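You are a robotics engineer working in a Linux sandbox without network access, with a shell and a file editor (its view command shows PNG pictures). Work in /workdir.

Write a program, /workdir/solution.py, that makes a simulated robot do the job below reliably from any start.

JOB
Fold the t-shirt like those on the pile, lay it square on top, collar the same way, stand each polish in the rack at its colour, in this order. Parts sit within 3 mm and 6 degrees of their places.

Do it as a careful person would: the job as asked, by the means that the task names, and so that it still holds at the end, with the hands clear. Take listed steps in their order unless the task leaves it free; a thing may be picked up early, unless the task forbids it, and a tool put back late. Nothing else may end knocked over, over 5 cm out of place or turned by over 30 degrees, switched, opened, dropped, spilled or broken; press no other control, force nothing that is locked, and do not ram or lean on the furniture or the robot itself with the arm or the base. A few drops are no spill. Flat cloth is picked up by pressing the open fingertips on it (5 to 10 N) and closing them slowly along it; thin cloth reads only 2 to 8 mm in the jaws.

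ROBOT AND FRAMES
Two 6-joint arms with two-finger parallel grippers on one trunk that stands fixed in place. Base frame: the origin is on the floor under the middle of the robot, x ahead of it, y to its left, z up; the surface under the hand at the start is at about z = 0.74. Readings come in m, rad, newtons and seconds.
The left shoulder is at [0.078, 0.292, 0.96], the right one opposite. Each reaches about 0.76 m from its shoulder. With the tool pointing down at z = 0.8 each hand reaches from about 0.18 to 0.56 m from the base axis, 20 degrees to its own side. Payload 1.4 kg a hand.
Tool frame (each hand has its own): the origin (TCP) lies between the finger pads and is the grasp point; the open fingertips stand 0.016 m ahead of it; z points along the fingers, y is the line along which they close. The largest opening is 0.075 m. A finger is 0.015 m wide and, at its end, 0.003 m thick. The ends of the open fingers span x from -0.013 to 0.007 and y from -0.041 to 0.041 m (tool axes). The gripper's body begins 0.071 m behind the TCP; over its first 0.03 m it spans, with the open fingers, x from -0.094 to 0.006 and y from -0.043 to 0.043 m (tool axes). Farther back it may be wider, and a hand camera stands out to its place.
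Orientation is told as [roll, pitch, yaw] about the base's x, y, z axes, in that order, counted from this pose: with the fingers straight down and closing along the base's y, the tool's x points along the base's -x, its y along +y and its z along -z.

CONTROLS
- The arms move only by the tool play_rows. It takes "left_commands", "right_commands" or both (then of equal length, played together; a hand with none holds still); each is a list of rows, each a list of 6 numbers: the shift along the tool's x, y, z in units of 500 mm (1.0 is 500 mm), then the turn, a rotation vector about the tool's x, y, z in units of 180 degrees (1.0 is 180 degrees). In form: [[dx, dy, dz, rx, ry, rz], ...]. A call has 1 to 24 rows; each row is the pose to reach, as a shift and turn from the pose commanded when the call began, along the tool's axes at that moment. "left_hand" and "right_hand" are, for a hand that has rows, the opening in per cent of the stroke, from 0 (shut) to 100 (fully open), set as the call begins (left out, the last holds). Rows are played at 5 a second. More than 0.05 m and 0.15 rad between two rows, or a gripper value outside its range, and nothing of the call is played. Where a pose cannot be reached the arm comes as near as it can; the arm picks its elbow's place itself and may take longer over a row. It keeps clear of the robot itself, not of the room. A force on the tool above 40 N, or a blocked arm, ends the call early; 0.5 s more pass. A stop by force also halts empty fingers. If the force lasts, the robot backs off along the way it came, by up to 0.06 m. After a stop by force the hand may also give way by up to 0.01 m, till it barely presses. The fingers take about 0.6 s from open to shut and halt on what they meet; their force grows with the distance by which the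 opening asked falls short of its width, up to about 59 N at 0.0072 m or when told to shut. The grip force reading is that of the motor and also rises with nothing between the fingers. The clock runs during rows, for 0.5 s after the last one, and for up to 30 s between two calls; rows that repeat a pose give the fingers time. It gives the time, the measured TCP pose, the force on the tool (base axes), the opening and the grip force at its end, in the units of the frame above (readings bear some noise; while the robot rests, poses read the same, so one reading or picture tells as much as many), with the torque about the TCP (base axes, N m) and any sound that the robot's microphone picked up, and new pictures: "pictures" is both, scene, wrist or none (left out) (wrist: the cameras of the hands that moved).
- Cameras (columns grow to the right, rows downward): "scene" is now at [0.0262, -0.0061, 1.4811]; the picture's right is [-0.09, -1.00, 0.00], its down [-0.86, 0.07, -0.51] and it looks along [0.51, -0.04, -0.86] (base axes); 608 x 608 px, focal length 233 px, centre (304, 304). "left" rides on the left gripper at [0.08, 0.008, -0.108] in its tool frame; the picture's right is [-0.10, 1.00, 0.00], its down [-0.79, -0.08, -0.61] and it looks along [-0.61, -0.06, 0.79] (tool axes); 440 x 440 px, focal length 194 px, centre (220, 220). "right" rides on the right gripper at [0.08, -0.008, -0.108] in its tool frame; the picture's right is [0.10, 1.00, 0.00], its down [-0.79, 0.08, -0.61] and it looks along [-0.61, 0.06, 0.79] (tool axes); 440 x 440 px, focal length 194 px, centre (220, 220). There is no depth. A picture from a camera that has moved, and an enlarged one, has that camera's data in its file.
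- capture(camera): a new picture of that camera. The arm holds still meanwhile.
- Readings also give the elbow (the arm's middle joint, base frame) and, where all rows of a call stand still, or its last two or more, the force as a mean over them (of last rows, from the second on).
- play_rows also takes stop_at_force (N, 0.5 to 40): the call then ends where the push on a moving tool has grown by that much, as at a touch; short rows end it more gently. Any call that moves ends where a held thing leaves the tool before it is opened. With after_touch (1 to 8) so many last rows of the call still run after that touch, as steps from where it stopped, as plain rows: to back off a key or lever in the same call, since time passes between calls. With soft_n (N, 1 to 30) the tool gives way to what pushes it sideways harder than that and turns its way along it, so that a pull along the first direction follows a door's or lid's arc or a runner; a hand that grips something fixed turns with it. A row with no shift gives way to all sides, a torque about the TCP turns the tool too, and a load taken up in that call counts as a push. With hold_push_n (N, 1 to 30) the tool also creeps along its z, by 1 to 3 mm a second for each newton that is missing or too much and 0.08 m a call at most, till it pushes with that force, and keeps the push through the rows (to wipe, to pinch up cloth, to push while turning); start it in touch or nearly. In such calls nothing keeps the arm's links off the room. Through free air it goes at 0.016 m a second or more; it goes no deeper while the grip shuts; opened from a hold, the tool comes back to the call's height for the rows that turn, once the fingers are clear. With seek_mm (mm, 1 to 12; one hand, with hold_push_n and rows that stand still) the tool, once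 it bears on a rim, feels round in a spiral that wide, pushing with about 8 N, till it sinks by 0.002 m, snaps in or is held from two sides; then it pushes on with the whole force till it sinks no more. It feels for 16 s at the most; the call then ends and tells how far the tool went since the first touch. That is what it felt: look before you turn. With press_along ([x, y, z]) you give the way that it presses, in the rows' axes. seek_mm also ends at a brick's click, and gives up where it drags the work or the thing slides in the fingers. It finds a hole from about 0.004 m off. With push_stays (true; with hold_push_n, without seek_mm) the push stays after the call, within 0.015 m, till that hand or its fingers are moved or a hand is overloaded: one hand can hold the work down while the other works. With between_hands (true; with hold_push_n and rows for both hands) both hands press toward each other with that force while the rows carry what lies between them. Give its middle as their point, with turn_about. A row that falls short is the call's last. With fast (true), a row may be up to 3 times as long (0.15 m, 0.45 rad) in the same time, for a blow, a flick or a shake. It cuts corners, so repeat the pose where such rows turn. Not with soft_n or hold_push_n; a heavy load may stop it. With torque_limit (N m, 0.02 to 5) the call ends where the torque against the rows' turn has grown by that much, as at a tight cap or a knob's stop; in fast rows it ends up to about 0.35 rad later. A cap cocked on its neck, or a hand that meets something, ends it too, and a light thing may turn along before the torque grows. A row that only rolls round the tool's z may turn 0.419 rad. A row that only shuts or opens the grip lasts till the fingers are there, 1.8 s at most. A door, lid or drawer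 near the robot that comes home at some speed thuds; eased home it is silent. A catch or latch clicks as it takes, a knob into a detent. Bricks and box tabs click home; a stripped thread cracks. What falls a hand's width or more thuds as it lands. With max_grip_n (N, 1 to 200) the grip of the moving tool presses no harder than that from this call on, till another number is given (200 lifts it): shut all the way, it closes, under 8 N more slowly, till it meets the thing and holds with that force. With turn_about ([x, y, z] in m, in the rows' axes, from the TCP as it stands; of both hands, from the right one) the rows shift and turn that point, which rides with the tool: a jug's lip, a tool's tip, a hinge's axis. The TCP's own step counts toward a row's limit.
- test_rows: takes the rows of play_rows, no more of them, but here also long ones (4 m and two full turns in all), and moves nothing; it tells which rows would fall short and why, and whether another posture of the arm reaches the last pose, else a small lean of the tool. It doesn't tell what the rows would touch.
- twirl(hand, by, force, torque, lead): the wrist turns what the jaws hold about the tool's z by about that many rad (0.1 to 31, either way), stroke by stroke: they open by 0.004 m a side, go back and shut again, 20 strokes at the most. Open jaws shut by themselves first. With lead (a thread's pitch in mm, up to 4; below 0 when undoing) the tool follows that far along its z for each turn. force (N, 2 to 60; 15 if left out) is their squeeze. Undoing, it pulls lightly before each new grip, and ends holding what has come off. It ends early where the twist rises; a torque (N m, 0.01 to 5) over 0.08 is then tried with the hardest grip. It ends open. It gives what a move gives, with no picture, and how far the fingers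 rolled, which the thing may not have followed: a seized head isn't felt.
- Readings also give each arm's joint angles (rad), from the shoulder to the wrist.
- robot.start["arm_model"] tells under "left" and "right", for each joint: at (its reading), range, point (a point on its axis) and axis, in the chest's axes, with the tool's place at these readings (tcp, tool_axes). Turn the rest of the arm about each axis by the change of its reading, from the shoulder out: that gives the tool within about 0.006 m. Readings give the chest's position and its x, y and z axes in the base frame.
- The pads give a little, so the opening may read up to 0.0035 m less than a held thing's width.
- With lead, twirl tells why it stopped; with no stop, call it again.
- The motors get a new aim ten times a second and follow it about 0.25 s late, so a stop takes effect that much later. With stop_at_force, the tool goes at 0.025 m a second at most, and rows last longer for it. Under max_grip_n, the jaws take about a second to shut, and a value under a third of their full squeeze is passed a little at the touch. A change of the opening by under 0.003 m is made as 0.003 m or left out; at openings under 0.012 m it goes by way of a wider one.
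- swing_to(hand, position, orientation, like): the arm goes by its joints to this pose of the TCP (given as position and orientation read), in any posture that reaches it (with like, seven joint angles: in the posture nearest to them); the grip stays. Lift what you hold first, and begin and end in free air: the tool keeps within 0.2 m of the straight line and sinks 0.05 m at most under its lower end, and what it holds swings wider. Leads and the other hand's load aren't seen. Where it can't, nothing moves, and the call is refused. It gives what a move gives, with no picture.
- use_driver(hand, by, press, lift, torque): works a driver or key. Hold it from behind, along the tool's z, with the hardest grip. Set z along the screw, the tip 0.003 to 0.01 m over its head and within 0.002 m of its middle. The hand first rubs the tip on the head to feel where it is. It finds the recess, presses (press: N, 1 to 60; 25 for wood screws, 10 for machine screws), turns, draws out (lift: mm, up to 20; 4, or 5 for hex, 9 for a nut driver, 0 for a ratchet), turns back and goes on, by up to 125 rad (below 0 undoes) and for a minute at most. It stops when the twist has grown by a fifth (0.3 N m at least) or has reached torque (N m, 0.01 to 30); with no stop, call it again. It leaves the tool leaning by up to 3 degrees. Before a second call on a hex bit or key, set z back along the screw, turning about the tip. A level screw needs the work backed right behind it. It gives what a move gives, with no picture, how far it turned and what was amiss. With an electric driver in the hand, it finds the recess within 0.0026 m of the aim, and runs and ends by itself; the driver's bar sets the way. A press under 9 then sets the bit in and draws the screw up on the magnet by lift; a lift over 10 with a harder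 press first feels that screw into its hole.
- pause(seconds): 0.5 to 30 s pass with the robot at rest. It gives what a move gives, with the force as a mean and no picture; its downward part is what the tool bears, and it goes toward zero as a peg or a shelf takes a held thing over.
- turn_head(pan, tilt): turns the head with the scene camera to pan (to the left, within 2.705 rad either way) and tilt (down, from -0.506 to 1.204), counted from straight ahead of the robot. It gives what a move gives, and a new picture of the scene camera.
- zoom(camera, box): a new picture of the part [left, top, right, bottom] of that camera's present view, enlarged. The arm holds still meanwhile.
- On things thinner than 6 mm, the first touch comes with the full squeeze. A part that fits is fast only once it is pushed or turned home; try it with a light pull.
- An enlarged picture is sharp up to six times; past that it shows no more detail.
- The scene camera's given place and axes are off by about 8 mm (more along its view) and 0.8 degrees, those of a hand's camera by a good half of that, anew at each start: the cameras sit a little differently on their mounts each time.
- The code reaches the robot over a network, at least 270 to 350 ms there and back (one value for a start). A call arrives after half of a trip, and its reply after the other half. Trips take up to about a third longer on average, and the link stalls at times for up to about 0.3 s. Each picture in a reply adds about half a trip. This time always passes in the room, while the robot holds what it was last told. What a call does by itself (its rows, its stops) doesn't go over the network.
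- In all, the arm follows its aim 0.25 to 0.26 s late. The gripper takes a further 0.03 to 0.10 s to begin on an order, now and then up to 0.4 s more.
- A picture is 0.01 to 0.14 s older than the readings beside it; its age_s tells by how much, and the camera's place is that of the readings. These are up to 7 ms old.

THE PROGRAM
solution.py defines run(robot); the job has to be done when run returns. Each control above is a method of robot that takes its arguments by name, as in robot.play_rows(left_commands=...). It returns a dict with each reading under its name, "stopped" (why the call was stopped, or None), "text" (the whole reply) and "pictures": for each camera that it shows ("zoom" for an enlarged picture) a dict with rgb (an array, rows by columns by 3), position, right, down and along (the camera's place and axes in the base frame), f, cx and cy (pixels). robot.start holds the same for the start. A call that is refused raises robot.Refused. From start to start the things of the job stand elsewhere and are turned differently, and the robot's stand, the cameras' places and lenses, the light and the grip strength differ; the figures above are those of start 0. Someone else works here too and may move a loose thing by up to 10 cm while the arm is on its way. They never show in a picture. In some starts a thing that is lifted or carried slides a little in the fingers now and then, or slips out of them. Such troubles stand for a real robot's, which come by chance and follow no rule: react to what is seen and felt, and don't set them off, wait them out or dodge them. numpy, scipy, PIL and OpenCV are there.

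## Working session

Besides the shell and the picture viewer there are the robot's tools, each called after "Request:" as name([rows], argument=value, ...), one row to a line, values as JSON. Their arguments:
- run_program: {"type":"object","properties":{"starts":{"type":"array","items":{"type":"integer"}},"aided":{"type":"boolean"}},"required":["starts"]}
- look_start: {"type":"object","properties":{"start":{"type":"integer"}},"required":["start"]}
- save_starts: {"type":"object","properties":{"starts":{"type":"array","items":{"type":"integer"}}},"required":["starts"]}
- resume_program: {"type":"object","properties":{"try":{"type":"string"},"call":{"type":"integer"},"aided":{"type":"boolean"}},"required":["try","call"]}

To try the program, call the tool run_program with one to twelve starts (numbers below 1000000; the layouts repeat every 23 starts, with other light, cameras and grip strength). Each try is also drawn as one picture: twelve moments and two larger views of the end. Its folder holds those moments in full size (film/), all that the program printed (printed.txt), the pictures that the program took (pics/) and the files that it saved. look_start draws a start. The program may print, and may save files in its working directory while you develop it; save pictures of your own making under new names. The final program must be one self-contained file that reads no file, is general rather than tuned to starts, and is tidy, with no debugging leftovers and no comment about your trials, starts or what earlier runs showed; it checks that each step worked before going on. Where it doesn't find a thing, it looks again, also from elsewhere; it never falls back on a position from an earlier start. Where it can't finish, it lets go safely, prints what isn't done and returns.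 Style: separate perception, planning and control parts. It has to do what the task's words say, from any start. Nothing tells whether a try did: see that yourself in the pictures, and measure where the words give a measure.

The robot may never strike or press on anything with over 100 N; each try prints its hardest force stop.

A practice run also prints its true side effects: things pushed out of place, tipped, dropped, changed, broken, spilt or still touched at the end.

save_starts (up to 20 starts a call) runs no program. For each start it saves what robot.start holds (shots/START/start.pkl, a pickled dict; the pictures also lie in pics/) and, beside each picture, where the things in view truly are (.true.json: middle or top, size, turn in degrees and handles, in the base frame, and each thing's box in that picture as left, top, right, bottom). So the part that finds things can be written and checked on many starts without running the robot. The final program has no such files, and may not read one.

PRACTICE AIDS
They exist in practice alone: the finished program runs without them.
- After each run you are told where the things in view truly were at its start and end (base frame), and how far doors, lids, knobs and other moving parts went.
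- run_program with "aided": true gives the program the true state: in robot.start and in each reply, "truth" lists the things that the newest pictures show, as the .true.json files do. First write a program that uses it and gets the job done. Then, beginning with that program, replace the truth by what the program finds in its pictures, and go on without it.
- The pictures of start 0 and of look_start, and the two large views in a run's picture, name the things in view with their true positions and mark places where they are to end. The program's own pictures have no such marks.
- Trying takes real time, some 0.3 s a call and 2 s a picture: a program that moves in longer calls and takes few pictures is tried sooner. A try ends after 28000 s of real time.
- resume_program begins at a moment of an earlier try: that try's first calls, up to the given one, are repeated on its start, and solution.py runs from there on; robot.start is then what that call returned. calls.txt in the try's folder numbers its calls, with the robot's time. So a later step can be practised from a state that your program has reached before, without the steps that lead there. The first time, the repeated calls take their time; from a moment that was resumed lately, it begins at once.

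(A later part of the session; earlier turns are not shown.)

```bash
cd /workdir; cat src/b_perception.py
```

```text
# ======================================================================================
# Perception
# ======================================================================================
PLATE = np.array([[-0.0823, -0.431], [0.159, -0.431], [0.159, 0.4332], [-0.0823, 0.4332]])  # the robot's own
PLATE_TOP = 0.8647
CLOTH_TOP = TABLE + 0.003
PILE_LENGTH, PILE_WIDTH, PILE_TOP = 0.244, 0.215, TABLE + 0.042
PILE_PRINT = (-0.046, 0.004)      # where the print lies on a folded shirt
CELL = 0.0015
PRINT_GRID = 0.002 * np.stack(np.mgrid[-28:29, -28:29], -1)


class Picture:
    """A picture with its camera. Colours are given relative to that of the table top."""

    def __init__(self, data, table_colour=1.0):
        self.rgb = data["rgb"].astype(np.float32) / np.float32(table_colour)
        self.position = np.array(data["position"], float)
        self.axes = np.array([data["right"], data["down"], data["along"]], float)
        self.focal, self.centre = data["f"], np.array([data["cx"], data["cy"]]) - 0.5

    def corrected(self, error):
        """The same picture with its camera shifted by error[:3] and turned by error[3:]."""
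        other = copy.copy(self)
        other.position, other.axes = self.position + error[:3], turned(self.axes.T, error[3:]).T
        return other

    def pixels(self, points):
        seen = (np.asarray(points) - self.position) @ self.axes.T
        return self.centre + self.focal * seen[..., :2] / np.maximum(seen[..., 2:], 1e-4)

    def rays(self, pixels):
        return at_height((pixels - self.centre) / self.focal, 1.0) @ self.axes

    def on_level(self, pixels, z):
        rays = self.rays(pixels)
        return (self.position + rays * (z - self.position[2]) / rays[..., 2:])[..., :2]

    def colours(self, points):
        """The colours seen at points in space; not a number outside the picture."""
        pixels = self.pixels(points).astype(np.float32)
        flat = pixels.reshape(-1, pixels.shape[-2], 2)
        colours = cv2.remap(self.rgb, flat, None, cv2.INTER_LINEAR, borderValue=(np.nan,) * 3)
        return colours.reshape(*pixels.shape[:-1], 3)


def table_colour(data):
    """The colour that the table top has in a camera's picture."""
    colours = Picture(data).colours(at_height(grid(Frame((0.53, -0.1), 0), 0.28, 0.55, 0.01), TABLE)).reshape(-1, 3)
    return np.median(colours[(colours[:, 0] > 0.95 * colours[:, 1]) & (colours[:, 0] > 90)], 0)


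def greenness(colours):
    return np.nan_to_num((colours[..., 1] - colours[..., 0]) / (colours[..., 1] + colours[..., 0] + 0.1))


def grid(frame, ahead, left, step):
    return frame.to_base(np.stack(np.mgrid[-ahead:ahead:step, -left:left:step], -1))


def robust_fit(residuals, start, scales=(10, 3, 1)):
    for scale in scales:
        start = optimize.least_squares(residuals, start, loss="cauchy", f_scale=scale, x_scale=0.01, max_nfev=25).x
    return start


def outline_points(corners, spacing, margin):
    """Points along an anticlockwise polygon, with the outward normal at each."""
    points, normals = [], []
    for first, second in zip(corners, np.roll(corners, -1, 0)):
        side = Frame(first, bearing(second - first))
        places = side.point(np.arange(margin, length(second - first) - margin, spacing))
        points.append(places)
        normals.append(np.tile(-side.left, (len(places), 1)))
    return np.concatenate(points), np.concatenate(normals)


def find_edges(picture, points, normals, z, measure, reach, least):
    """Searches along each normal for the steepest rise of measure; gives pixels and which were found."""
    offsets = np.arange(-reach, reach, 0.0005)
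    lines = at_height(points[:, None] + offsets[:, None] * normals[:, None], z)
    slopes = np.nan_to_num(ndimage.gaussian_filter1d(measure(picture.colours(lines)), 3, axis=1, order=1))
    best, rows = slopes.argmax(1), np.arange(len(points))
    found = (best > 6) & (best < len(offsets) - 7) & (slopes[rows, best] > least)
    return picture.pixels(lines[rows, best])[found], found


def head_camera_error(picture):
    """How far the head camera is from where it is said to be, judged by the robot's own plate."""
    points, normals = outline_points(PLATE, 0.006, 0.012)
    pixels, found = find_edges(picture, points, normals, PLATE_TOP, lambda c: c.mean(-1), 0.04, 0.007)
    if found.sum() < 60:
        return np.zeros(6)

    def residuals(error):
        off = picture.corrected(error).on_level(pixels, PLATE_TOP) - points[found]
        return np.r_[(off * normals[found]).sum(1) / 0.001, error[:3] / 0.008, error[3:] / 0.012]

    return robust_fit(residuals, np.zeros(6))


class Garment:
    """A patch of green cloth seen from above: its points and the middle of its print."""

    def __init__(self, points, emblem):
        self.points, self.emblem = points, emblem

    def ends(self, frame, offsets):
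        """How far ahead the cloth ends, on lines that run at these offsets to the left."""
        local = frame.to_local(self.points)
        strips = [local[abs(local[:, 1] - offset) < 0.003, 0] for offset in offsets]
        return np.array([strip.max() if len(strip) else np.nan for strip in strips])

    def edge(self, frame, offsets):
        """The straight edge ahead of a frame: how far off it is, and by how much it is turned."""
        ends = self.ends(frame, offsets)
        offsets, ends = offsets[np.isfinite(ends)], ends[np.isfinite(ends)]
        if len(ends) < 4:
            raise Trouble("an edge of the shirt is hidden")
        slope, distance = stats.siegelslopes(ends, offsets)
        return distance, -np.degrees(np.arctan(slope))


def patches(mask, least):
    """The connected parts of a mask that have at least so many cells, the largest first."""
    labels, _ = ndimage.label(mask)
    sizes = np.bincount(labels.ravel())
    return [labels == index for index in sizes.argsort()[::-1] if index and sizes[index] >= least]


def cloth_map(picture, middle, reach, z):
    """Places on a level, and which of them show cloth and which its white print."""
    places = grid(Frame(middle, 0), *reach, CELL)
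    colours = picture.colours(at_height(places, z))
    cloth = ndimage.binary_fill_holes(ndimage.binary_opening(greenness(colours) > 0.22, iterations=2))
    return places, cloth, ndimage.binary_opening(cloth & (colours[..., 0] > 0.6), iterations=2)


def find_garments(picture, middle, reach, z):
    """The garments within reach of a place, the largest first."""
    places, cloth, white = cloth_map(picture, middle, reach, z)
    return [Garment(places[patch], places[(patches(patch & white, 1) + [patch])[0]].mean(0))
            for patch in patches(cloth, 0.015 / CELL ** 2)]


def find_emblems(picture, middle, reach, z):
    """The middles of the prints within reach of a place, the nearest first."""
    places, _, white = cloth_map(picture, middle, (reach, reach), z)
    return sorted((places[patch].mean(0) for patch in patches(white, 0.0015 / CELL ** 2)),
                  key=lambda place: length(place - middle))


class Shirt:
    """The measures of the shirt as it lies flat. Its frame is at the middle of the hem."""

    def __init__(self, picture, garment):
        frame = Frame(garment.emblem, bearing(garment.emblem - garment.points.mean(0)))
        for _ in range(2):
            hem, hem_turn = garment.edge(frame.moved(turn=180), np.arange(-0.12, 0.121, 0.01))
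            body = np.arange(0.03, 0.22, 0.01) - hem
            left, left_turn = garment.edge(frame.moved(body.mean(), turn=90), body.mean() - body)
            right, right_turn = garment.edge(frame.moved(body.mean(), turn=-90), body - body.mean())
            frame = frame.moved(body.mean(), (left - right) / 2, (hem_turn + left_turn + right_turn) / 3)
        self.frame = frame.moved(-garment.edge(frame.moved(turn=180), np.arange(-0.12, 0.121, 0.01))[0])
        self.outline = garment.points[::7]
        local = self.frame.to_local(garment.points)
        self.width, self.span, self.length = left + right, np.ptp(local[:, 1]), local[:, 0].max()
        self.shoulder = garment.ends(self.frame, np.array([-0.5, 0.5]) * PILE_WIDTH).mean()
        self.emblem = self.frame.to_local(garment.emblem)
        self.pattern = print_pattern(picture, Frame(garment.emblem, self.frame.angle), CLOTH_TOP)


def print_pattern(picture, frame, z):
    """The red channel round a print, smoothed and scaled so that a product of two is their likeness."""
    red = np.nan_to_num(picture.colours(at_height(frame.to_base(PRINT_GRID), z))[..., 0])
    red = cv2.GaussianBlur(red, (0, 0), 1.2)[length(PRINT_GRID) < 0.052]
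    red = red - red.mean()
    return red / (length(red) + 1e-9)


def find_print(picture, pattern, place, z, angles):
    """The frame of the print that lies near a place, and how like the pattern it is (up to 1)."""
    def unlikeness(x):
        return -print_pattern(picture, Frame(place + x[:2] / 1000, x[2]), z) @ pattern

    start = min((np.array([0, 0, angle]) for angle in angles), key=unlikeness)
    fit = optimize.minimize(unlikeness, start, method="Nelder-Mead",
                            options=dict(initial_simplex=start + 4 * np.eye(4, 3), xatol=0.1, fatol=1e-4))
    return Frame(place + fit.x[:2] / 1000, fit.x[2]), -fit.fun


class PileMark:
    """The print on top of the pile, by which the pile is found again."""

    def __init__(self, pattern, z, offset):
        self.pattern, self.z, self.offset = pattern, z, np.asarray(offset)

    def find(self, picture, expected, reach, turn):
        """The pile's frame, if it is within reach and turn of the one expected."""
        angles = expected.angle + np.arange(-turn, turn + 1, 6)
        found = [find_print(picture, self.pattern, place, self.z, angles)
                 for place in find_emblems(picture, expected.to_base(self.offset), reach + 0.07, self.z)]
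        mark, likeness = max(found, key=lambda pair: pair[1], default=(None, 0.0))
        self.likeness = likeness
        return mark.moved(*-self.offset) if likeness > 0.7 else None


def half_folded(picture, shirt, expected):
    """The frame of the shirt after its first fold, the likeness of its print, and its length."""
    z = TABLE + 0.008
    garments = find_garments(picture, expected.origin, (0.36, 0.3), z)
    garment = min(garments, key=lambda g: length(g.emblem - expected.origin), default=None)
    if garment is None:
        raise Trouble("the half-folded shirt is not in sight")
    emblem, likeness = find_print(picture, shirt.pattern, garment.emblem, z, expected.angle + np.arange(-30, 31, 6))
    distance, turn = garment.edge(emblem.moved(turn=180), np.arange(-0.13, 0.131, 0.01))
    fold = emblem.moved(-distance, 0, turn)
    fold = fold.moved(0, fold.to_local(emblem.origin)[1] - shirt.emblem[1])
    return fold.moved(PILE_LENGTH / 2), likeness, np.nanmax(garment.ends(fold, np.arange(-0.1, 0.101, 0.01)))


class Target:
    """The flat shirt as a calibration target: the distance from each place to an edge of its green."""
    STEP = 0.001

    def __init__(self, picture, shirt):
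        places = grid(Frame(shirt.frame.point(shirt.length / 2), 0), 0.36, 0.36, self.STEP)
        green = greenness(picture.colours(at_height(places, CLOTH_TOP))) > 0.22
        green = patches(green, 1)[0]
        inside, outside = ndimage.distance_transform_edt(green), ndimage.distance_transform_edt(~green)
        self.corner = places[0, 0]
        self.distances = ndimage.gaussian_filter(np.where(green, 0.5 - inside, outside - 0.5), 1) * self.STEP

    def distance(self, xy):
        return ndimage.map_coordinates(self.distances, ((xy - self.corner) / self.STEP).T, order=1, mode="nearest")


def green_edge(picture):
    """Pixels where green cloth borders on something light, to a fraction of a pixel."""
    green = cv2.GaussianBlur(greenness(picture.rgb), (0, 0), 0.8) - 0.22
    dark = cv2.dilate((picture.rgb[..., 1] < 0.33).astype(np.uint8), np.ones((7, 7), np.uint8))
    light = cv2.dilate((picture.rgb[..., 0] > 0.6).astype(np.uint8), np.ones((7, 7), np.uint8))
    pixels = []
    for down, right in ((1, 0), (0, 1)):
        here, there = green[:-1, :-1], green[down:green.shape[0] - 1 + down, right:green.shape[1] - 1 + right]
        rows, columns = np.nonzero((here * there < 0) & (light > dark)[:-1, :-1])
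        share = here[rows, columns] / (here[rows, columns] - there[rows, columns])
        pixels.append(np.c_[columns + right * share, rows + down * share])
    return np.concatenate(pixels)


def calibrated(hand, views, target):
    """The arm's errors, from pairs of its reading and its camera's picture of the target."""
    edges = []
    for _, picture in views:
        pixels = green_edge(picture)
        pixels = pixels[picture.rays(pixels)[:, 2] < -0.3]
        edges.append(pixels[::max(1, len(pixels) // 250)])
    usual = Arm.USUAL_DROOP * np.eye(16)[9]

    def misses(error):
        arm, found = Arm(hand, error), []
        for (reading, picture), pixels in zip(views, edges):
            picture = picture.corrected(arm.camera_error(reading, picture.position))
            places = picture.on_level(pixels, CLOTH_TOP)
            found.append(target.distance(places) / (0.001 + 0.008 * length(places - picture.position[:2])))
        return np.concatenate(found)

    def residuals(error, scale):
        off = misses(error)
        return np.r_[0.25 * off / np.sqrt(1 + (off / scale) ** 2), (error - usual) / Arm.ERROR_SPREAD]

    error = usual
    for scale in (20, 8, 3, 1.2):
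        error = optimize.least_squares(residuals, error, args=(scale,), x_scale=Arm.ERROR_SPREAD, max_nfev=8).x
    return Arm(hand, error), np.mean(abs(misses(error)) < 1.5)
```

```bash
cd /workdir; cat src/c_planning.py
```

```text
# ======================================================================================
# Planning
# ======================================================================================
PARKED = {"left": ((0.36, 0.50, 0.93), attitude(34, 10 * unit(34))),
          "right": ((0.16, -0.64, 0.93), attitude(-74, 5 * unit(-74)))}
CALIBRATION_VIEWS = {  # place, heading, tilt and its direction: the shirt is seen from all of them
    "left": [((0.36, 0.05, 0.90), -45, 0, 0), ((0.30, 0.12, 1.05), -40, 12, -40), ((0.33, -0.1, 0.84), 0, 15, -55),
             ((0.5, -0.12, 0.84), -45, 42, -45), ((0.58, 0.05, 0.86), -100, 22, -30)],
    "right": [((0.36, -0.2, 0.90), 20, 0, 0), ((0.45, 0.0, 0.86), -50, 5, 35), ((0.55, -0.1, 0.84), 22, 30, 22),
              ((0.6, -0.28, 0.86), 90, 15, 0), ((0.30, -0.25, 1.05), 20, 12, 20)]}
HALF_FOLD_PLACE = Frame((0.50, -0.065), 72)   # within both hands' reach, as is the pile's place beside it
PILE_STAGE, STAGE_LEEWAY, HOME_LEEWAY = Frame((0.405, -0.348), 82), (0.027, 0.018, 11), (0.01, 0.01, 4)


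def by_hand(steps):
    return {hand: [step[hand] for step in steps] for hand in steps[0]}


class HalfFold:
    """Both hands pinch the shirt's waist, lift it so that its halves hang back to back, and lay it down."""
    OPENING, INSET, WAIST_LINE, HANG, TAUT = 0.05, 0.035, 0.245, 0.265, 0.002

    def __init__(self, models, shirt, goal):
        self.models, self.goal = models, goal
        self.line, self.spread = shirt.frame.moved(self.WAIST_LINE), shirt.width / 2 - self.INSET

    def hands(self, line, height, taut=TAUT, lean=0.0, level=False):
        poses = {}
        for hand, side in zip(HANDS, (1, -1)):
            place = at_height(line.point(0, side * (self.spread + taut)), TABLE + height)
            axes = attitude(line.angle - 90, lean * line.ahead * (hand == "right"))
            poses[hand] = self.models[hand].nearest(place, axes, 0.495, level)
        return poses

    def pinch(self):
        return self.hands(self.line, 0.002, taut=0.0, level=True)

    def lift(self):
        top, start = self.line.moved(0.06), self.goal.moved(PILE_LENGTH / 2 + self.OPENING / 2)
        return by_hand([self.hands(self.line.towards(top, t), 0.03 + 0.27 * t) for t in (0.1, 0.4, 0.7, 1)]
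                       + [self.hands(Frame(top.towards(start, t * t).origin, top.towards(start, t).angle), 0.3)
                          for t in np.linspace(0.125, 1, 8)])

    def lay(self):
        return by_hand([self.hands(self.goal.moved(PILE_LENGTH * (0.5 - t) + self.OPENING / 2),
                                   self.HANG + (0.012 - self.HANG) * t, lean=28 * t) for t in np.linspace(0, 1, 9)])

    def leave(self):
        fold = self.goal.moved(self.OPENING / 2 - PILE_LENGTH / 2)
        return by_hand([self.hands(fold.moved(-back), height, lean=28) for back, height in ((0.025, 0.045), (0.04, 0.12))])


class SideFold:
    """Both hands pinch the half-folded shirt along its left fold line and lift it, so that the left
    side hangs behind the rest. Lowered onto the pile in a zigzag, the right side goes under first."""
    OPENING, LINE, GRIPS, TAUT = 0.072, 0.11, {"left": 0.08, "right": -0.10}, 0.003
    HANG, RAMP, OVERSHOOT, BULGE, END, LEAN, TOE_IN = 0.38, 0.206, 0.0, 0.0, (0.092, 0.015), 20, 20

    def __init__(self, models, half, pile):
        self.models, self.line, self.pile = models, half.moved(0, self.LINE), pile

    def hands(self, line, z, carried=1.0, lean=0.0):
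        poses = {}
        for hand, side in zip(HANDS, (1, -1)):
            place = at_height(line.point(self.GRIPS[hand] + side * self.TAUT * (carried > 0)), z)
            heading = line.angle + (180 if hand == "left" else -10 * carried)
            axes = attitude(heading, -side * self.TOE_IN * line.ahead - lean * line.left)
            poses[hand] = self.models[hand].nearest(place, axes, 0.503 if hand == "left" else 0.495, not carried)
        return poses

    def over_pile(self, left, height, lean=0.0):
        return self.hands(self.pile.moved(0, left), PILE_TOP + height, lean=lean)

    def pinch(self):
        return self.hands(self.line, TABLE + 0.004, carried=0.0)

    def lift(self):
        top, start = self.line.moved(0, -0.08), self.pile.moved(0, self.HANG - self.RAMP - PILE_WIDTH / 2)
        rise = PILE_TOP + self.HANG - TABLE
        return by_hand([self.hands(self.line.towards(top, t), TABLE + rise * t, 0.01) for t in (0.1, 0.3, 0.5, 0.7, 0.9)]
                       + [self.hands(top.towards(start, t), TABLE + rise, t) for t in (0.25, 0.5, 0.75, 1)])

    def lay(self):
        bend = np.array([-PILE_WIDTH / 2 - self.OVERSHOOT, self.RAMP - self.OVERSHOOT])
        there = [bend + t * (self.HANG - bend[1]) for t in (0.75, 0.5, 0.25, 0)]
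        back = [(*(bend + t * (self.END - bend) + self.BULGE * np.sin(np.pi * t)), self.LEAN * t)
                for t in np.linspace(0.1, 1, 10)]
        return by_hand([self.over_pile(*step) for step in there + back])

    def leave(self):
        return by_hand([self.over_pile(self.END[0] + out, self.END[1] + up, lean)
                        for out, up, lean in ((0.022, 0.035, self.LEAN), (0.025, 0.1, 0))])


class Pusher:
    """Plans how the fingertips push the pile by its lower shirt.

    A steady push moves the pile along an arc, and each arc needs one line of force. Places of the
    pile are rows of x, y and angle here.
    """
    # The straight part of each side: its inward normal, its distance from the middle, and its two ends.
    SIDES = np.array([(-5, 0.115, -0.062, 0.052), (86, 0.105, -0.065, 0.07),
                      (180, 0.113, -0.057, 0.05), (270, 0.097, -0.07, 0.06)])
    LEVER_SQUARED, SLANT, STANDOFF, CLEARANCE, LONGEST = 0.008, 13, 0.035, 0.003, 0.15
    GRIPPER = np.array([(x, side * (0.003 + 0.34 * back), -back) for back in np.arange(0, 0.071, 0.005)
                        for x in (0.007, -0.009 - 0.65 * back) for side in (-1, 1)]
                       + [(x, y, -0.087) for x in (0.006, -0.094) for y in (-0.043, 0.043)]
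                       + [(x, y, -0.115) for x in (0.06, 0.1) for y in (-0.025, 0.025)])

    def __init__(self, arm, loaded, table_edge, keep_out=None):
        self.arm, self.table_edge, self.keep_out = arm, table_edge, keep_out
        self.random = np.random.default_rng(0)
        stances = [self.stance(turn, upright + tilt, side_tilt, loaded)
                   for turn, upright in ((180, 0), (90, 19), (-90, 19), (0, 33)) for tilt in (11, 4, 0, -6, -13, -20)
                   for side_tilt in (0, -10, 10, -20, 20, -28, 28, -36, 36, -44, 44)]
        self.stances = sorted((stance for stance in stances if stance.cost < 0.3), key=lambda stance: stance.cost)
        self.costs = np.array([stance.cost for stance in self.stances] + [np.inf])
        self.lenses = np.array([(stance.offset + stance.axes @ LENS)[:2] for stance in self.stances]).T
        contacts = arm.waist[:2] + np.arange(0.15, 0.75, 0.01)[:, None, None] * unit(0)
        self.reachable = np.stack([arm.reaches(*self.pose(contacts, np.arange(0, 360, 5), stance), 0.492)
                                   for stance in self.stances], -1)

    def stance(self, turn, tilt, side_tilt, loaded):
        """How the hand stands for a push along x: turned, tilted away from the pile and tilted along its side."""
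        slope = np.tan(np.radians([tilt, side_tilt]))
        axes = attitude(turn, np.degrees(np.arctan(length(slope))) * slope / (length(slope) + 1e-9))
        points = self.GRIPPER @ axes.T
        height = points[:, 2] - points[:, 2].min() + self.CLEARANCE
        touching = np.where(height < 0.01, points[:, 0], -1).argmax()
        overhang = points[(height > 0.028) & (height < (0.09 if loaded else 0.045)), 0].max() - points[touching, 0]
        jaws_level = turn % 180 == 0 and side_tilt == 0
        cost = ((30 * max(0, overhang + 0.004) if loaded else 12 * max(0, overhang + 0.001)) + 0.001 * abs(side_tilt)
                + 0.0003 * abs(tilt) + 0.06 * (not jaws_level) + 10 * max(0, height[touching] - 0.006) + (height[-8:].min() < 0.02))
        offset = np.r_[-points[touching, 0], 0 if jaws_level else -points[touching, 1], self.CLEARANCE - points[:, 2].min()]
        return Stance(cost, axes, offset, FULL_OPENING * jaws_level, (turn, tilt, side_tilt, overhang))

    @staticmethod
    def pose(contact, normal, stance):
        turn = turned(np.eye(3), np.multiply.outer(np.radians(normal), UP))
        return at_height(contact, TABLE) + turn @ stance.offset, turn @ stance.axes

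    @staticmethod
    def along(starts, ends, share):
        """Where the pile is after a share of the arcs from starts to ends."""
        shift, turn = ends[..., :2] - starts[..., :2], wrap(ends[..., 2] - starts[..., 2])
        chord = length(shift) * share * np.sinc(turn * share / 360) / np.sinc(turn / 360)
        return at_height(starts[..., :2] + chord[..., None] * unit(bearing(shift) + turn * (share - 1) / 2),
                         starts[..., 2] + turn * share)

    def lines(self, starts, ends):
        """For each arc: the side that is pushed, the slant of the force, and where along the side it bears."""
        shift, turn = ends[..., :2] - starts[..., :2], wrap(ends[..., 2] - starts[..., 2])
        direction = bearing(shift) - turn / 2 - starts[..., 2]
        side = self.SIDES[np.rint(direction / 90).astype(int) % 4]
        slant = wrap(direction - side[..., 0])
        lever = self.LEVER_SQUARED * 2 * np.sin(np.radians(turn / 2)) / (length(shift) + 1e-6)
        return side, slant, -(lever + side[..., 1] * np.sin(np.radians(slant))) / np.cos(np.radians(slant))

    @staticmethod
    def contact(places, side, offset, standoff=0.0):
        normal = places[..., 2] + side[..., 0]
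        back = (side[..., 1] + standoff)[..., None] * unit(normal)
        return places[..., :2] - back + offset[..., None] * unit(normal + 90), normal

    def rated(self, starts, ends):
        """The cost of each arc, and the best stance for it."""
        starts, ends = np.broadcast_arrays(starts, ends)
        costs, choices = np.full(starts.shape[:-1], np.inf), np.zeros(starts.shape[:-1], int)
        side, slant, offset = self.lines(starts, ends)
        room = np.minimum(offset - side[..., 2], side[..., 3] - offset)
        possible = (abs(slant) < self.SLANT) & (room > 0)
        starts, ends, side, slant, offset, room = (values[possible] for values in (starts, ends, side, slant, offset, room))
        usable, off_limits = True, 0.0
        for share, standoff in ((0, self.STANDOFF), (0, 0), (0.33, 0), (0.67, 0), (1, 0)):
            places = self.along(starts, ends, share)
            contact, normal = self.contact(places, side, offset, standoff)
            out = contact - self.arm.waist[:2]
            usable = usable & self.reachable[np.clip(np.rint(100 * length(out) - 15), 0, 59).astype(int),
                                             np.rint((normal - bearing(out)) / 5).astype(int) % 72]
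            usable &= ~at_plate(contact[:, :1] + unit(-normal) @ self.lenses,
                                contact[:, 1:] + unit(90 - normal) @ self.lenses, TABLE)
            off_limits = np.maximum(off_limits, self.trespass(places, contact) if share else 0)
        choices[possible] = np.where(usable.any(1), usable.argmax(1), -1)
        costs[possible] = (0.1 + length(ends[:, :2] - starts[:, :2]) + self.costs[choices[possible]] + 10 * off_limits
                           + 0.08 * (slant / self.SLANT) ** 2 + 3 * np.maximum(0, 0.015 - room))
        return costs, choices

    def trespass(self, places, contact):
        """How far the pile comes too near the table's edges, or it or the fingers the shirt."""
        worst = np.maximum(0, np.maximum(self.table_edge + 0.13 - places[:, 0], -0.625 - places[:, 1]))
        if self.keep_out:
            extent = abs(unit(places[:, 2] - self.keep_out.angle)) @ [PILE_LENGTH / 2, PILE_WIDTH / 2]
            worst = np.maximum(worst, self.keep_out.to_local(places)[:, 0] + extent)
            worst = np.maximum(worst, self.keep_out.to_local(contact)[:, 0] + 0.04)
        return worst

    def neighbours(self, place, backwards):
        """Places that one push leads to from a place, or from which one leads there."""
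        chord = 0.012 * 25 ** self.random.random(24000)
        others = place + np.c_[chord[:, None] * unit(360 * self.random.random(24000)),
                               600 * chord * self.random.uniform(-1, 1, 24000)]
        return others[(self.rated(others, place) if backwards else self.rated(place, others))[0] < 1]

    def improved(self, here, plans, berth):
        """The cost and the first place of the best plan that is found round some with equally many pushes."""
        for spread in (0.02, 0.012, 0.007, 0.004, 0.002, 0.0):
            miss = berth.miss(plans[:, -1])
            costs = self.rated(np.insert(plans[:, :-1], 0, here, 1), plans)[0].sum(1) + np.where(miss < 0.6, 0.1 * miss, np.inf)
            best = plans[costs.argsort()[:30]]
            steps = self.random.normal(size=(60,) + best.shape) * (spread, spread, 400 * spread)
            plans = np.concatenate([best, *(best + steps * (self.random.random(steps.shape[:-1] + (1,)) < 0.7))])
        return costs.min(), best[0, 0]

    def next_place(self, here, berth):
        """Where the first push of the cheapest plan of up to three leads."""
        firsts, lasts = self.neighbours(here, False), self.neighbours(berth.middle, True)
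        ends = berth.middle + self.random.uniform(-0.6, 0.6, (1000, 1, 3)) * berth.leeway
        halfway = np.concatenate([firsts, lasts, [here]])[:, None]
        detours = np.stack(np.broadcast_arrays(np.r_[firsts[:200], [here]][:, None], np.r_[lasts[:150], [here]]), 2)
        options = [self.improved(here, plans, berth) for plans in (
            ends, np.insert(halfway, 1, berth.middle, 1), np.insert(detours.reshape(-1, 2, 3), 2, berth.middle, 1))]
        cost, place = min(options, key=lambda option: option[0])
        self.last_plan = [round(o[0], 3) for o in options] + [9]
        if cost == np.inf:
            raise Trouble("the pile cannot be pushed to where it is needed")
        return place

    def next_push(self, pile, berth):
        """The next push, cut short if it is too long to be foreseen well."""
        there = self.next_place(pile.row, berth)
        side, slant, offset = self.lines(pile.row, there)
        stance = self.stances[self.rated(pile.row[None], there)[1][0]]
        sweep = np.hypot(length(there[:2] - pile.origin), np.sqrt(self.LEVER_SQUARED) * np.radians(wrap(there[2] - pile.angle)))
        share = 1 / np.ceil(sweep / (self.LONGEST + stance.opening * 2))
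        places = self.along(pile.row, there, np.linspace(0, share, 2 + int(share * sweep / 0.015)))
        if stance.opening:
            offset = np.clip(offset, side[2] + 0.03, side[3] - 0.03)
        self.last_plan += [side[0], round(float(slant)), round(float(offset), 3), np.round(stance.name, 3), places[-1]]
        return Push(*zip(*self.pose(*self.contact(places[[0, -1]], side, offset, self.STANDOFF), stance)),
                    list(zip(*self.pose(*self.contact(places, side, offset), stance))), stance.opening,
                    Frame(places[-1], places[-1, 2]))


Stance = collections.namedtuple("Stance", "cost axes offset opening name")
Push = collections.namedtuple("Push", "before after poses opening outcome")


class Berth:
    """Where the pile is wanted, with the leeway in x, y and angle."""

    def __init__(self, frame, leeway):
        self.middle, self.leeway = frame.row, np.array(leeway)

    def miss(self, places):
        """How far off places are, as a share of the leeway."""
        return length(wrap(places - self.middle) / self.leeway)


def view_of(arm, place, height, turn):
    """A pose in which the hand's camera looks down on a place from a height above the table, past the fingers."""
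    heading = arm.bearing(place) + turn
    for inward in np.arange(0.0, 0.4, 0.02):
        lens = at_height(place - inward * unit(arm.bearing(place)), TABLE + height)
        lean = np.degrees(np.arctan2(inward, height))
        axes = tilted(attitude(heading, -10 * unit(heading)), lean * unit(arm.bearing(place)))
        if arm.reaches(lens - axes @ LENS, axes, 0.49):
            return lens - axes @ LENS, axes
    raise Trouble(f"the {arm.hand} hand cannot get a view of {np.round(place, 2)}")
```

```bash
cd /workdir; cat src/d_control.py src/e_job.py src/dbg.py x4.py
```

```text
# ======================================================================================
# Control
# ======================================================================================
LONGEST_ROW, WIDEST_ROW, ROWS_A_CALL = 0.046, 0.14, 24


class Arms:
    """Moves the hands through true poses and keeps track of what they were last told."""

    def __init__(self, robot):
        self.robot, self.reply = robot, robot.start
        self.models = {hand: Arm(hand) for hand in HANDS}
        self.told = {hand: self.reading(hand) for hand in HANDS}
        self.colours = {}

    def reading(self, hand):
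        axes = Rotation.from_euler("xyz", self.reply[hand + "_orientation"]).as_matrix() @ TOOL_DOWN
        return np.array(self.reply[hand + "_position"]) + TIP * axes[:, 2], axes

    def pose(self, hand):
        return self.models[hand].true(self.reading(hand))

    def aim(self, hand):
        return self.models[hand].true(self.told[hand])

    def gap(self, hand):
        return self.reply[hand + "_finger_gap"]

    def squeeze(self, hand):
        return self.reply[hand + "_finger_force"]

    def rows(self, hand, readings):
        start, frame = backed(self.told[hand], TIP)
        return [np.r_[frame.T @ (backed(reading, TIP)[0] - start) / 0.5,
                      Rotation.from_matrix(frame.T @ reading[1]).as_rotvec() / np.pi].tolist() for reading in readings]

    def play(self, readings, opening=None, **options):
        """One call, with one row for each pose as the arms read it. Tells whether it ran to its end."""
        for hand in readings:
            options[hand + "_commands"] = self.rows(hand, readings[hand])
            if opening is not None:
                options[hand + "_hand"] = float(np.clip(100 * opening / FULL_OPENING, 0, 100))
        self.reply = self.robot.play_rows(**options)
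        done = not self.reply["stopped"] and "out of reach" not in self.reply["text"]
        for hand in readings:
            self.told[hand] = readings[hand][-1] if done else self.reading(hand)
        return done

    def between(self, way, step):
        """Fills in a way of poses for one hand or two, so that no row is too long."""
        rows = {hand: [self.told[hand]] for hand in way}
        for poses in zip(*way.values()):
            goals = {hand: self.models[hand].reading(pose) for hand, pose in zip(way, poses)}
            legs = {hand: (goals[hand][0] - rows[hand][-1][0], turn_between(rows[hand][-1][1], goals[hand][1]))
                    for hand in way}
            count = int(np.ceil(max(1e-6, *(max(length(shift) / step, length(turn) / WIDEST_ROW,
                                                (length(shift) + TIP * length(turn)) / 0.0495)
                                            for shift, turn in legs.values()))))
            for hand, (shift, turn) in legs.items():
                place, axes = rows[hand][-1]
                rows[hand] += [(place + shift * i / count, turned(axes, turn * i / count)) for i in range(1, count + 1)]
        return {hand: rows[hand][1:] for hand in way}

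    def follow(self, way, step=LONGEST_ROW, opening=None, pictures=None, **options):
        """Goes straight from pose to pose. Tells whether it got to the last one."""
        rows = self.between(way, step)
        count = len(next(iter(rows.values())))
        for first in range(0, count, ROWS_A_CALL):
            if pictures and first + ROWS_A_CALL >= count:
                options["pictures"] = pictures
            part = {hand: rows[hand][first:first + ROWS_A_CALL] for hand in rows}
            if not self.play(part, opening if first == 0 else None, **options):
                return False
        return True

    def swing(self, goals):
        """The way to goals on which the arms turn about their upright axes."""
        waists = {hand: self.models[hand].waist for hand in goals}
        ends = {hand: (posture(waists[hand], *self.aim(hand)), posture(waists[hand], *goals[hand])) for hand in goals}

        def way(count):
            return {hand: [pose_of(waists[hand], start + (end - start) * i / count) for i in range(count + 1)]
                    for hand, (start, end) in ends.items()}

        pace = max(max(length(a[0] - b[0]) / LONGEST_ROW, length(turn_between(a[1], b[1])) / WIDEST_ROW)
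                   for poses in way(8).values() for a, b in zip(poses, poses[1:]))
        return {hand: poses[1:] for hand, poses in way(int(8.5 * pace) + 1).items()}

    def travel(self, goals, opening=None, then=None, **options):
        """Swings to goals through free air and goes straight on through the poses in then."""
        for group in [goals] + [{hand: goals[hand]} for hand in goals] * 2:
            way = self.swing(group)
            onward = then if then and group is goals else dict.fromkeys(way, [])
            if self.follow({hand: way[hand] + onward[hand] for hand in way}, opening=opening, **options):
                if group is goals:
                    return
                if all(length(self.aim(hand)[0] - goals[hand][0]) < 0.005 for hand in goals):
                    if not then or self.follow(then, **options):
                        return
        raise Trouble("an arm could not get to where it was sent")

    def stay(self, hands, rows=1, opening=None, **options):
        return self.play({hand: [self.told[hand]] * rows for hand in hands}, opening, **options)

    def press(self, poses, force, rows=3):
        """Brings the fingertips down on whatever lies at poses and bears on it with force (N)."""
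        return self.follow({hand: [raised(pose, 0.005)] + [self.models[hand].pressing(pose, -force * UP)] * rows
                            for hand, pose in poses.items()}, step=0.02)

    def shove(self, hand, poses):
        """Goes through poses against a drag, and makes up for what the arm lags behind at the end."""
        if self.follow({hand: poses + poses[-1:]}, 0.022):
            onward = at_height(unit(bearing(poses[-1][0] - poses[-2][0])), 0.0)
            lag = (poses[-1][0] - self.pose(hand)[0]) @ onward
            log('SHORT', (1000 * (poses[-1][0] - self.pose(hand)[0])).round(1), np.round([1000 * lag, 0, 0], 1))
            if lag > 0.003:
                self.follow({hand: [(poses[-1][0] + min(lag, 0.02) * onward, poses[-1][1])]})

    def look(self, hand, pose=None):
        """A picture from the hand's camera, taken at a pose or where the hand is."""
        if pose:
            self.travel({hand: pose})
        self.stay([hand], pictures="wrist")
        picture = Picture(self.reply["pictures"][hand], self.colours[hand])
        return picture.corrected(self.models[hand].camera_error(self.reading(hand), picture.position))

    def park(self, *hands):
        self.travel({hand: self.models[hand].nearest(*PARKED[hand]) for hand in hands})


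class Head:
    """Takes pictures of the table with the head camera."""

    def __init__(self, robot):
        self.robot = robot
        data = robot.turn_head(pan=-0.15, tilt=1.05)["pictures"]["scene"]
        self.colour = table_colour(data)
        self.error = head_camera_error(Picture(data, self.colour))
        self.whole = Picture(data, self.colour).corrected(self.error)

    def look(self, middle, reach):
        """An enlarged picture of the table within reach of a place."""
        pixels = self.whole.pixels(at_height(np.asarray(middle) + reach * unit(np.arange(0, 360, 30)), TABLE + 0.02))
        size = self.whole.rgb.shape[0]
        half = int(min(np.ptp(pixels, axis=0).max(), size) / 2)
        column, row = np.clip((pixels.min(0) + pixels.max(0)) / 2, half, size - half).astype(int).tolist()
        reply = self.robot.zoom(camera="scene", box=[column - half, row - half, column + half, row + half])
        return Picture(reply["pictures"]["zoom"], self.colour).corrected(self.error)


# ======================================================================================
# The job
# ======================================================================================
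class Folder:
    """Folds the shirt onto the pile."""
    FORCE, SLOW = 8, True

    def __init__(self, arms, head):
        self.arms, self.head = arms, head
        self.shirt = self.half = self.mark = self.pile = self.home = None

    def find_shirt(self):
        middle = (0.5, -0.14)
        picture = self.head.look(middle, 0.42)
        garments = find_garments(picture, middle, (0.36, 0.4), CLOTH_TOP)
        if not garments:
            raise Trouble("the shirt is not in sight")
        self.shirt = Shirt(picture, garments[0])
        return picture

    def calibrate(self):
        """Learns each arm's errors by looking at the flat shirt with its camera."""
        target = Target(self.find_shirt(), self.shirt)
        for hand in HANDS:
            shots = []
            for place, heading, tilt, towards in CALIBRATION_VIEWS[hand]:
                self.arms.travel({hand: self.arms.models[hand].nearest(place, attitude(heading, tilt * unit(towards)))})
                self.arms.stay([hand], pictures="wrist")
                shots.append((self.arms.reading(hand), self.arms.reply["pictures"][hand]))
            self.arms.park(hand)
            colour = table_colour(shots[0][1])
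            model, agreement = calibrated(hand, [(reading, Picture(data, colour)) for reading, data in shots], target)
            log('CAL', hand, agreement, np.degrees(model.error[:6]).round(1), (1000 * model.error[6:]).round())
            self.arms.models[hand], self.arms.colours[hand] = model, colour

    def pinch(self, poses, opening):
        above = {hand: self.arms.models[hand].nearest(*raised(pose, 0.1)) for hand, pose in poses.items()}
        self.arms.travel(above, opening, then={hand: [raised(pose, 0.025)] for hand, pose in poses.items()})
        self.gather(poses, self.FORCE)

    def gather(self, poses, force):
        self.arms.press(poses, force, 4)
        log('PRESSED', {h: (1000 * (self.arms.pose(h)[0] - poses[h][0])).round() for h in poses})
        if self.SLOW:
            self.arms.stay(poses, opening=0.0, max_grip_n=7)
        self.arms.stay(poses, opening=0.0, max_grip_n=200)

    def let_go(self, way):
        self.arms.stay(HANDS, 2, opening=0.028)
        self.arms.follow(way, 0.03)
        self.arms.park(*HANDS)

    def fold_in_half(self):
        fold = HalfFold(self.arms.models, self.shirt, HALF_FOLD_PLACE)
        self.pinch(fold.pinch(), fold.OPENING)
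        self.arms.follow(fold.lift(), 0.04)
        self.arms.stay(HANDS, 2)
        self.arms.follow(fold.lay(), 0.04)
        self.let_go(fold.leave())
        self.find_half()

    def find_half(self):
        picture = self.head.look(HALF_FOLD_PLACE.origin, 0.36)
        snap(picture, 'a_half', HALF_FOLD_PLACE, 0.748, 0.3)
        self.half, likeness, size = half_folded(picture, self.shirt, HALF_FOLD_PLACE)
        log('HALF', self.half, likeness, size)

    def search_pile(self):
        """Looks for the pile all over its side of the table."""
        self.arms.park("right")
        middle = Frame((0.45, -0.5), 0)
        pile = self.mark.find(self.head.look(middle.origin, 0.36), middle, 0.2, 180)
        log('SEARCH', pile, self.mark.likeness)
        if pile is None:
            raise Trouble("the pile is not in sight")
        return pile

    def find_pile(self, expected):
        """Looks down on the pile with the right hand's camera."""
        for attempt in range(3):
            picture = self.arms.look("right", view_of(self.arms.models["right"], expected.to_base(self.mark.offset), 0.33, 100))
            pile = self.mark.find(picture, expected, 0.07, 36)
            log('PILE', pile, 'expected', expected, self.mark.likeness)
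            if pile and length(pile.origin - expected.origin) < 0.05:
                return pile
            expected = pile or self.search_pile()
        return expected

    def push(self, push):
        model = self.arms.models["right"]
        self.arms.travel({"right": model.nearest(*raised(push.before, 0.11))}, push.opening,
                         then={"right": [raised(push.before, 0.015)]})
        self.arms.follow({"right": [push.before, push.poses[0]]}, 0.02)
        self.arms.shove("right", push.poses)
        RECORD[-1][3]['push'] = push.poses, push.opening, self.pile.row, self.plan
        self.arms.follow({"right": [push.after, model.nearest(*raised(push.after, 0.12))]}, 0.035)

    def slide_pile(self, berth, loaded):
        keep_out = None if loaded else self.half.moved(-PILE_LENGTH / 2 - 0.01)
        pusher = Pusher(self.arms.models["right"], loaded, self.shirt.frame.origin[0] - 0.03, keep_out)
        for _ in range(8):
            if berth.miss(self.pile.row) < 1:
                return
            push = pusher.next_push(self.pile, berth)
            log('PLAN', *pusher.last_plan); self.plan = pusher.last_plan
            self.push(push)
            self.pile = self.find_pile(push.outcome)

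    def fetch_pile(self):
        self.mark = PileMark(self.shirt.pattern, PILE_TOP - 0.003, PILE_PRINT)
        self.home = self.pile = self.find_pile(self.search_pile())
        self.slide_pile(Berth(PILE_STAGE, STAGE_LEEWAY), loaded=False)

    def holds_all_layers(self, hand):
        return self.arms.gap(hand) + 3e-5 * self.arms.squeeze(hand) > 0.0056

    def fold_onto_pile(self):
        fold = SideFold(self.arms.models, self.half, self.pile)
        poses = fold.pinch()
        snap(self.head.look((0.45, -0.2), 0.4), 'b_staged', Frame((0.45, -0.2), 90), 0.76, 0.34)
        self.pinch(poses, fold.OPENING)
        for force in (self.FORCE + 4, 4):
            poses = {hand: pose for hand, pose in poses.items() if not self.holds_all_layers(hand)}
            if poses:
                self.arms.stay(poses, opening=FULL_OPENING)
                self.gather(poses, force)
        self.arms.stay(HANDS, pictures='wrist')
        self.arms.follow(fold.lift(), 0.04)
        self.arms.stay(HANDS, 2, pictures='wrist')
        self.head.look((0.5, -0.45), 0.5)
        self.arms.follow(fold.lay(), 0.03)
        self.head.look((0.45, -0.38), 0.3)
        self.let_go(fold.leave())
        picture = self.head.look(self.pile.origin, 0.23)
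        snap(picture, 'c_laid', self.pile, 0.795, 0.2)
        z = PILE_TOP + 0.015
        place = (find_emblems(picture, self.pile.to_base(PILE_PRINT), 0.12, z) + [self.pile.origin])[0]
        self.mark = PileMark(print_pattern(picture, Frame(place, self.pile.angle), z), z, self.pile.to_local(place))

    def return_pile(self):
        self.slide_pile(Berth(self.home, HOME_LEEWAY), loaded=True)
        snap(self.head.look(self.pile.origin, 0.23), 'd_end', self.pile, 0.795, 0.2)


# ---------------------------------------------------------------- debugging wrapper (never in the final file)
import pickle, sys, traceback, time
np.set_printoptions(precision=4, suppress=True, linewidth=200)
def log(*a):
    with open('log.txt', 'a') as f: print(*a, file=f)
Frame.__repr__ = lambda s: f'F({s.origin[0]:.4f},{s.origin[1]:.4f},{s.angle:.1f})'
RECORD = []
_play = Arms.play
def play(s, poses, opening=None, **o):
    done = _play(s, poses, opening, **o); r = s.reply
    f = sys._getframe(1)
    while f.f_code.co_name in ('follow', 'travel', 'stay', 'press', 'park', 'look'): f = f.f_back
    tag = f'{f.f_code.co_name}:{f.f_lineno}'
    for h in poses:
        p, R = s.reading(h); cp, cR = poses[h][-1]
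        log(f"{r['clock']:6.1f} {tag} {h[0]}{len(poses[h])} p", np.round(s.pose(h)[0], 3), 'err', np.round(1000 * (p - cp)).astype(int), 'rot', np.round(np.degrees(turn_between(cR, R))).astype(int),
            'F', np.round(r[h + '_ft_force']).astype(int), 'gap', round(1000 * r[h + '_finger_gap'], 1), round(r[h + '_finger_force']), r['stopped'] or '')
    std = ('clock', 'left_', 'right_', 'chest', 'head pan', 'left joints allow', 'right joints allow', 'truth', 'pictures', 'stops so far')
    extra = [l for l in r['text'].split('\n') if not l.startswith(std)]
    if extra: log('    TEXT', extra)
    if o.get('pictures'):
        for t in r.get('truth', []):
            if t['name'].startswith('folded'): log('   truth', t['centre'], t['yaw'] + 90)
    RECORD.append((tag, {h: poses[h][-1] for h in poses}, {h: s.models[h].error for h in HANDS}, {k: v for k, v in r.items() if k not in ('text',)}))
    return done
Arms.play = play
LOOKS = []
_look = Head.look
def look(s, *a):
    z = s.robot.zoom
    class R:
        def zoom(self, **k):
            r = z(**k); self.r = r; return r
    real, s.robot = s.robot, R()
    try: p = _look(s, *a)
    finally: rr, s.robot = s.robot, real
    LOOKS.append((sys._getframe(1).f_code.co_name, rr.r['pictures']['zoom'], s.colour, s.error, rr.r.get('truth', []), rr.r.get('clock')))
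    for t in rr.r.get('truth', []):
        if t['name'].startswith('folded'): log('   truth', t['centre'], t['yaw'] + 90)
    return p
Head.look = look
def dump(**more):
    pickle.dump(dict(record=RECORD, looks=LOOKS, **more), open('record.pkl', 'wb'))
def snap(picture, name, frame, z, reach):
    g = frame.to_base(np.stack(np.mgrid[reach:-reach:400j, reach:-reach:400j], -1))
    im = np.clip(np.nan_to_num(picture.colours(at_height(g, z))) * [230, 200, 160], 0, 255).astype(np.uint8).copy()
    for a in (-1, 1):
        for b in (-1, 1): cv2.circle(im, (int(200 - b * 0.1075 / reach * 200), int(200 - a * 0.122 / reach * 200)), 2, (255, 0, 0), -1)
    cv2.imwrite(name + '.png', im[..., ::-1])
def variant(robot, starts):
    for i, s in enumerate(starts):
        if abs(robot.start['left_position'][0] - KEYS[s][0]) + abs(robot.start['left_position'][1] - KEYS[s][1]) < 0.002: return i
    return 0
def test(arms, way):
    r = arms.robot.test_rows(**{h + '_commands': arms.rows(h, way[h]) for h in way})
    return [l for l in r['text'].split('\n') if not l.startswith(('clock', 'left_', 'right_', 'chest', 'head pan', 'truth', 'pictures'))]
def run(robot):
    try:
        arms = Arms(robot); arms.park(*HANDS); head = Head(robot); f = Folder(arms, head)
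        f.calibrate(); f.find_shirt(); f.fold_in_half(); f.drag = 2.4; f.fetch_pile()
        f.slide_pile(Berth(f.home, HOME_LEEWAY), loaded=True)
    except Exception: log(traceback.format_exc()); print(traceback.format_exc()[-300:])
    dump()
```

```bash
cd /workdir; ls shots/0 shots/0/pics; cat shots/0/pics/000_scene.true.json | head -c 3000; echo; cat mont.py; cat fake.py; cat keys.py
```

```text
shots/0:
pics
start.pkl

shots/0/pics:
000_left.json
000_left.png
000_left.true.json
000_right.json
000_right.png
000_right.true.json
000_scene.json
000_scene.png
000_scene.true.json
{"time_s": 0.0, "things": [{"name": "green t-shirt", "centre": [0.524, -0.14, 0.742], "corners": [[0.264, -0.322, 0.743], [0.651, -0.415, 0.743], [0.651, 0.134, 0.743], [0.264, 0.042, 0.742]], "top_z": 0.747, "own_corners": [[0.264, 0.042, 0.742], [0.264, -0.322, 0.743], [0.651, -0.415, 0.743], [0.651, 0.134, 0.743]], "lies_open": 1.0, "neck": [0.748, -0.14, 0.742], "box": [256, 254, 395, 358]}, {"name": "party rack", "centre": [0.665, 0.279, 0.75], "size": [0.15, 0.11, 0.02], "yaw": -38.0, "tilt": 0, "foot_top_z": [0.74, 0.76], "box": [210, 246, 244, 283]}, {"name": "party polish", "centre": [0.597, 0.154, 0.766], "size": [0.024, 0.024, 0.052], "yaw": -81.0, "tilt": 0, "foot_top_z": [0.74, 0.792], "box": [248, 268, 255, 280]}, {"name": "party polish", "centre": [0.514, 0.343, 0.766], "size": [0.024, 0.024, 0.052], "yaw": 145.0, "tilt": 0, "foot_top_z": [0.74, 0.792]}, {"name": "party polish", "centre": [0.514, 0.15, 0.766], "size": [0.024, 0.024, 0.052], "yaw": -52.0, "tilt": 0, "foot_top_z": [0.74, 0.792], "box": [248, 286, 256, 298]}, {"name": "party polish", "centre": [0.415, 0.123, 0.766], "size": [0.024, 0.024, 0.052], "yaw": -143.0, "tilt": 0, "foot_top_z": [0.74, 0.792], "box": [255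, 309, 263, 321]}, {"name": "party polish", "centre": [0.452, 0.228, 0.766], "size": [0.024, 0.024, 0.052], "yaw": 179.0, "tilt": 0, "foot_top_z": [0.74, 0.792]}]}
import sys
from PIL import Image, ImageDraw
import os
def mont(files,out,cols=3,size=None):
    ims=[Image.open(f).convert('RGB') for f in files]
    if size: ims=[i.resize((size,int(size*i.height/i.width)),Image.LANCZOS) for i in ims]
    w=max(i.width for i in ims);h=max(i.height for i in ims)
    rows=(len(ims)+cols-1)//cols
    M=Image.new('RGB',(w*min(cols,len(ims)),h*rows))
    for k,(i,f) in enumerate(zip(ims,files)):
        ImageDraw.Draw(i).text((3,3),f.replace('runs/','').replace('pics/',''),fill=(255,0,0))
        M.paste(i,(k%cols*w,k//cols*h))
    M.save(out)
if __name__=='__main__':
    mont(sys.argv[3:],'/workdir/m.png',int(sys.argv[1]),int(sys.argv[2]) or None)
"""kinematic dry run of solution.py: checks row limits and reach"""
import numpy as np, pickle, sys, os, traceback
from scipy.spatial.transform import Rotation as Rot
import lib1 as L, surv
class Fake:
    class Refused(Exception): pass
    def __init__(s,start):
        s.start=pickle.load(open(f'/workdir/shots/{start}/start.pkl','rb')); s.sv=surv.load()[start%23]
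        s.p={h:(np.array(s.start[h+'_position']),L.rpy2R(s.start[h+'_orientation'])) for h in L.H}; s.t=0; s.gap={h:0.075 for h in L.H}
    def rep(s,**k):
        d={'clock':s.t,'stopped':None,'text':'clock','pictures':{h:s.start['pictures'][h] for h in L.H}}
        for h in L.H:
            p,R=s.p[h]; d[h+'_position']=p; d[h+'_orientation']=Rot.from_matrix(R@L.R0).as_euler('xyz'); d[h+'_ft_force']=[0,0,0]; d[h+'_finger_gap']=max(0.006,s.gap[h]); d[h+'_finger_force']=0
        d.update(k); return d
    def turn_head(s,**k): return s.rep(pictures=s.sv[0]['pictures'])
    def zoom(s,**k): return s.rep(pictures={'zoom':s.sv[0]['pictures']['scene']})
    def play_rows(s,**k):
        for h in L.H:
            if h+'_commands' not in k: continue
            p0,Q=s.p[h]; prev=(p0,Q); n=len(k[h+'_commands']); assert 1<=n<=24
            if h+'_hand' in k: s.gap[h]=k[h+'_hand']*0.00075
            bad=[]
            for r in k[h+'_commands']:
                p=p0+Q@np.array(r[:3])*0.5; R=Q@Rot.from_rotvec(np.array(r[3:])*np.pi).as_matrix(); m=3 if k.get('fast') else 1
                assert np.linalg.norm(p-prev[0])<=0.05*m and Rot.from_matrix(R@prev[1].T).magnitude()<=0.15*m,'row too long'
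                tp=p+L.TIP*R[:,2]; D,a,q1,q3,q4,q5,q6=j=L.joints(h,tp,R); cam=p+R@[0.08,0,-0.108]
                if D>0.51 or abs(q4)>1.5 or abs(q6)>2.04 or abs(q5)>1.5 or D<0.2 or cam[2]<0.765: bad.append((np.round(tp,3),np.round(j,2),round(cam[2],3)))
                prev=(p,R)
            if bad: print('  t',round(s.t,1),h,len(bad),bad[-1])
            s.p[h]=prev
        s.t+=n*0.2+0.9; return s.rep()
if __name__=='__main__':
    os.chdir('/tmp'); sys.path.insert(0,'/workdir'); import solution as S
    S.calibrated=lambda h,v,t:(S.Arm(h),1.0)
    S.half_folded=lambda p,s,e:(e,1,0.25)
    S.Folder.find_pile=lambda s,e: (s.arms.look("right",S.view_of(s.arms.models["right"],e.origin,0.33,100)),e)[1]
    for st in map(int,sys.argv[1:]):
        open('log.txt','w'); f=Fake(st); print('start',st)
        try: S.run(f)
        except Exception: traceback.print_exc()
        print('  time',round(f.t))
import pickle,glob
K={int(f.split('/')[-2]):pickle.load(open(f,'rb'))['left_position'][:2] for f in glob.glob('/workdir/shots/*/start.pkl')}
print('KEYS='+repr(K))
```

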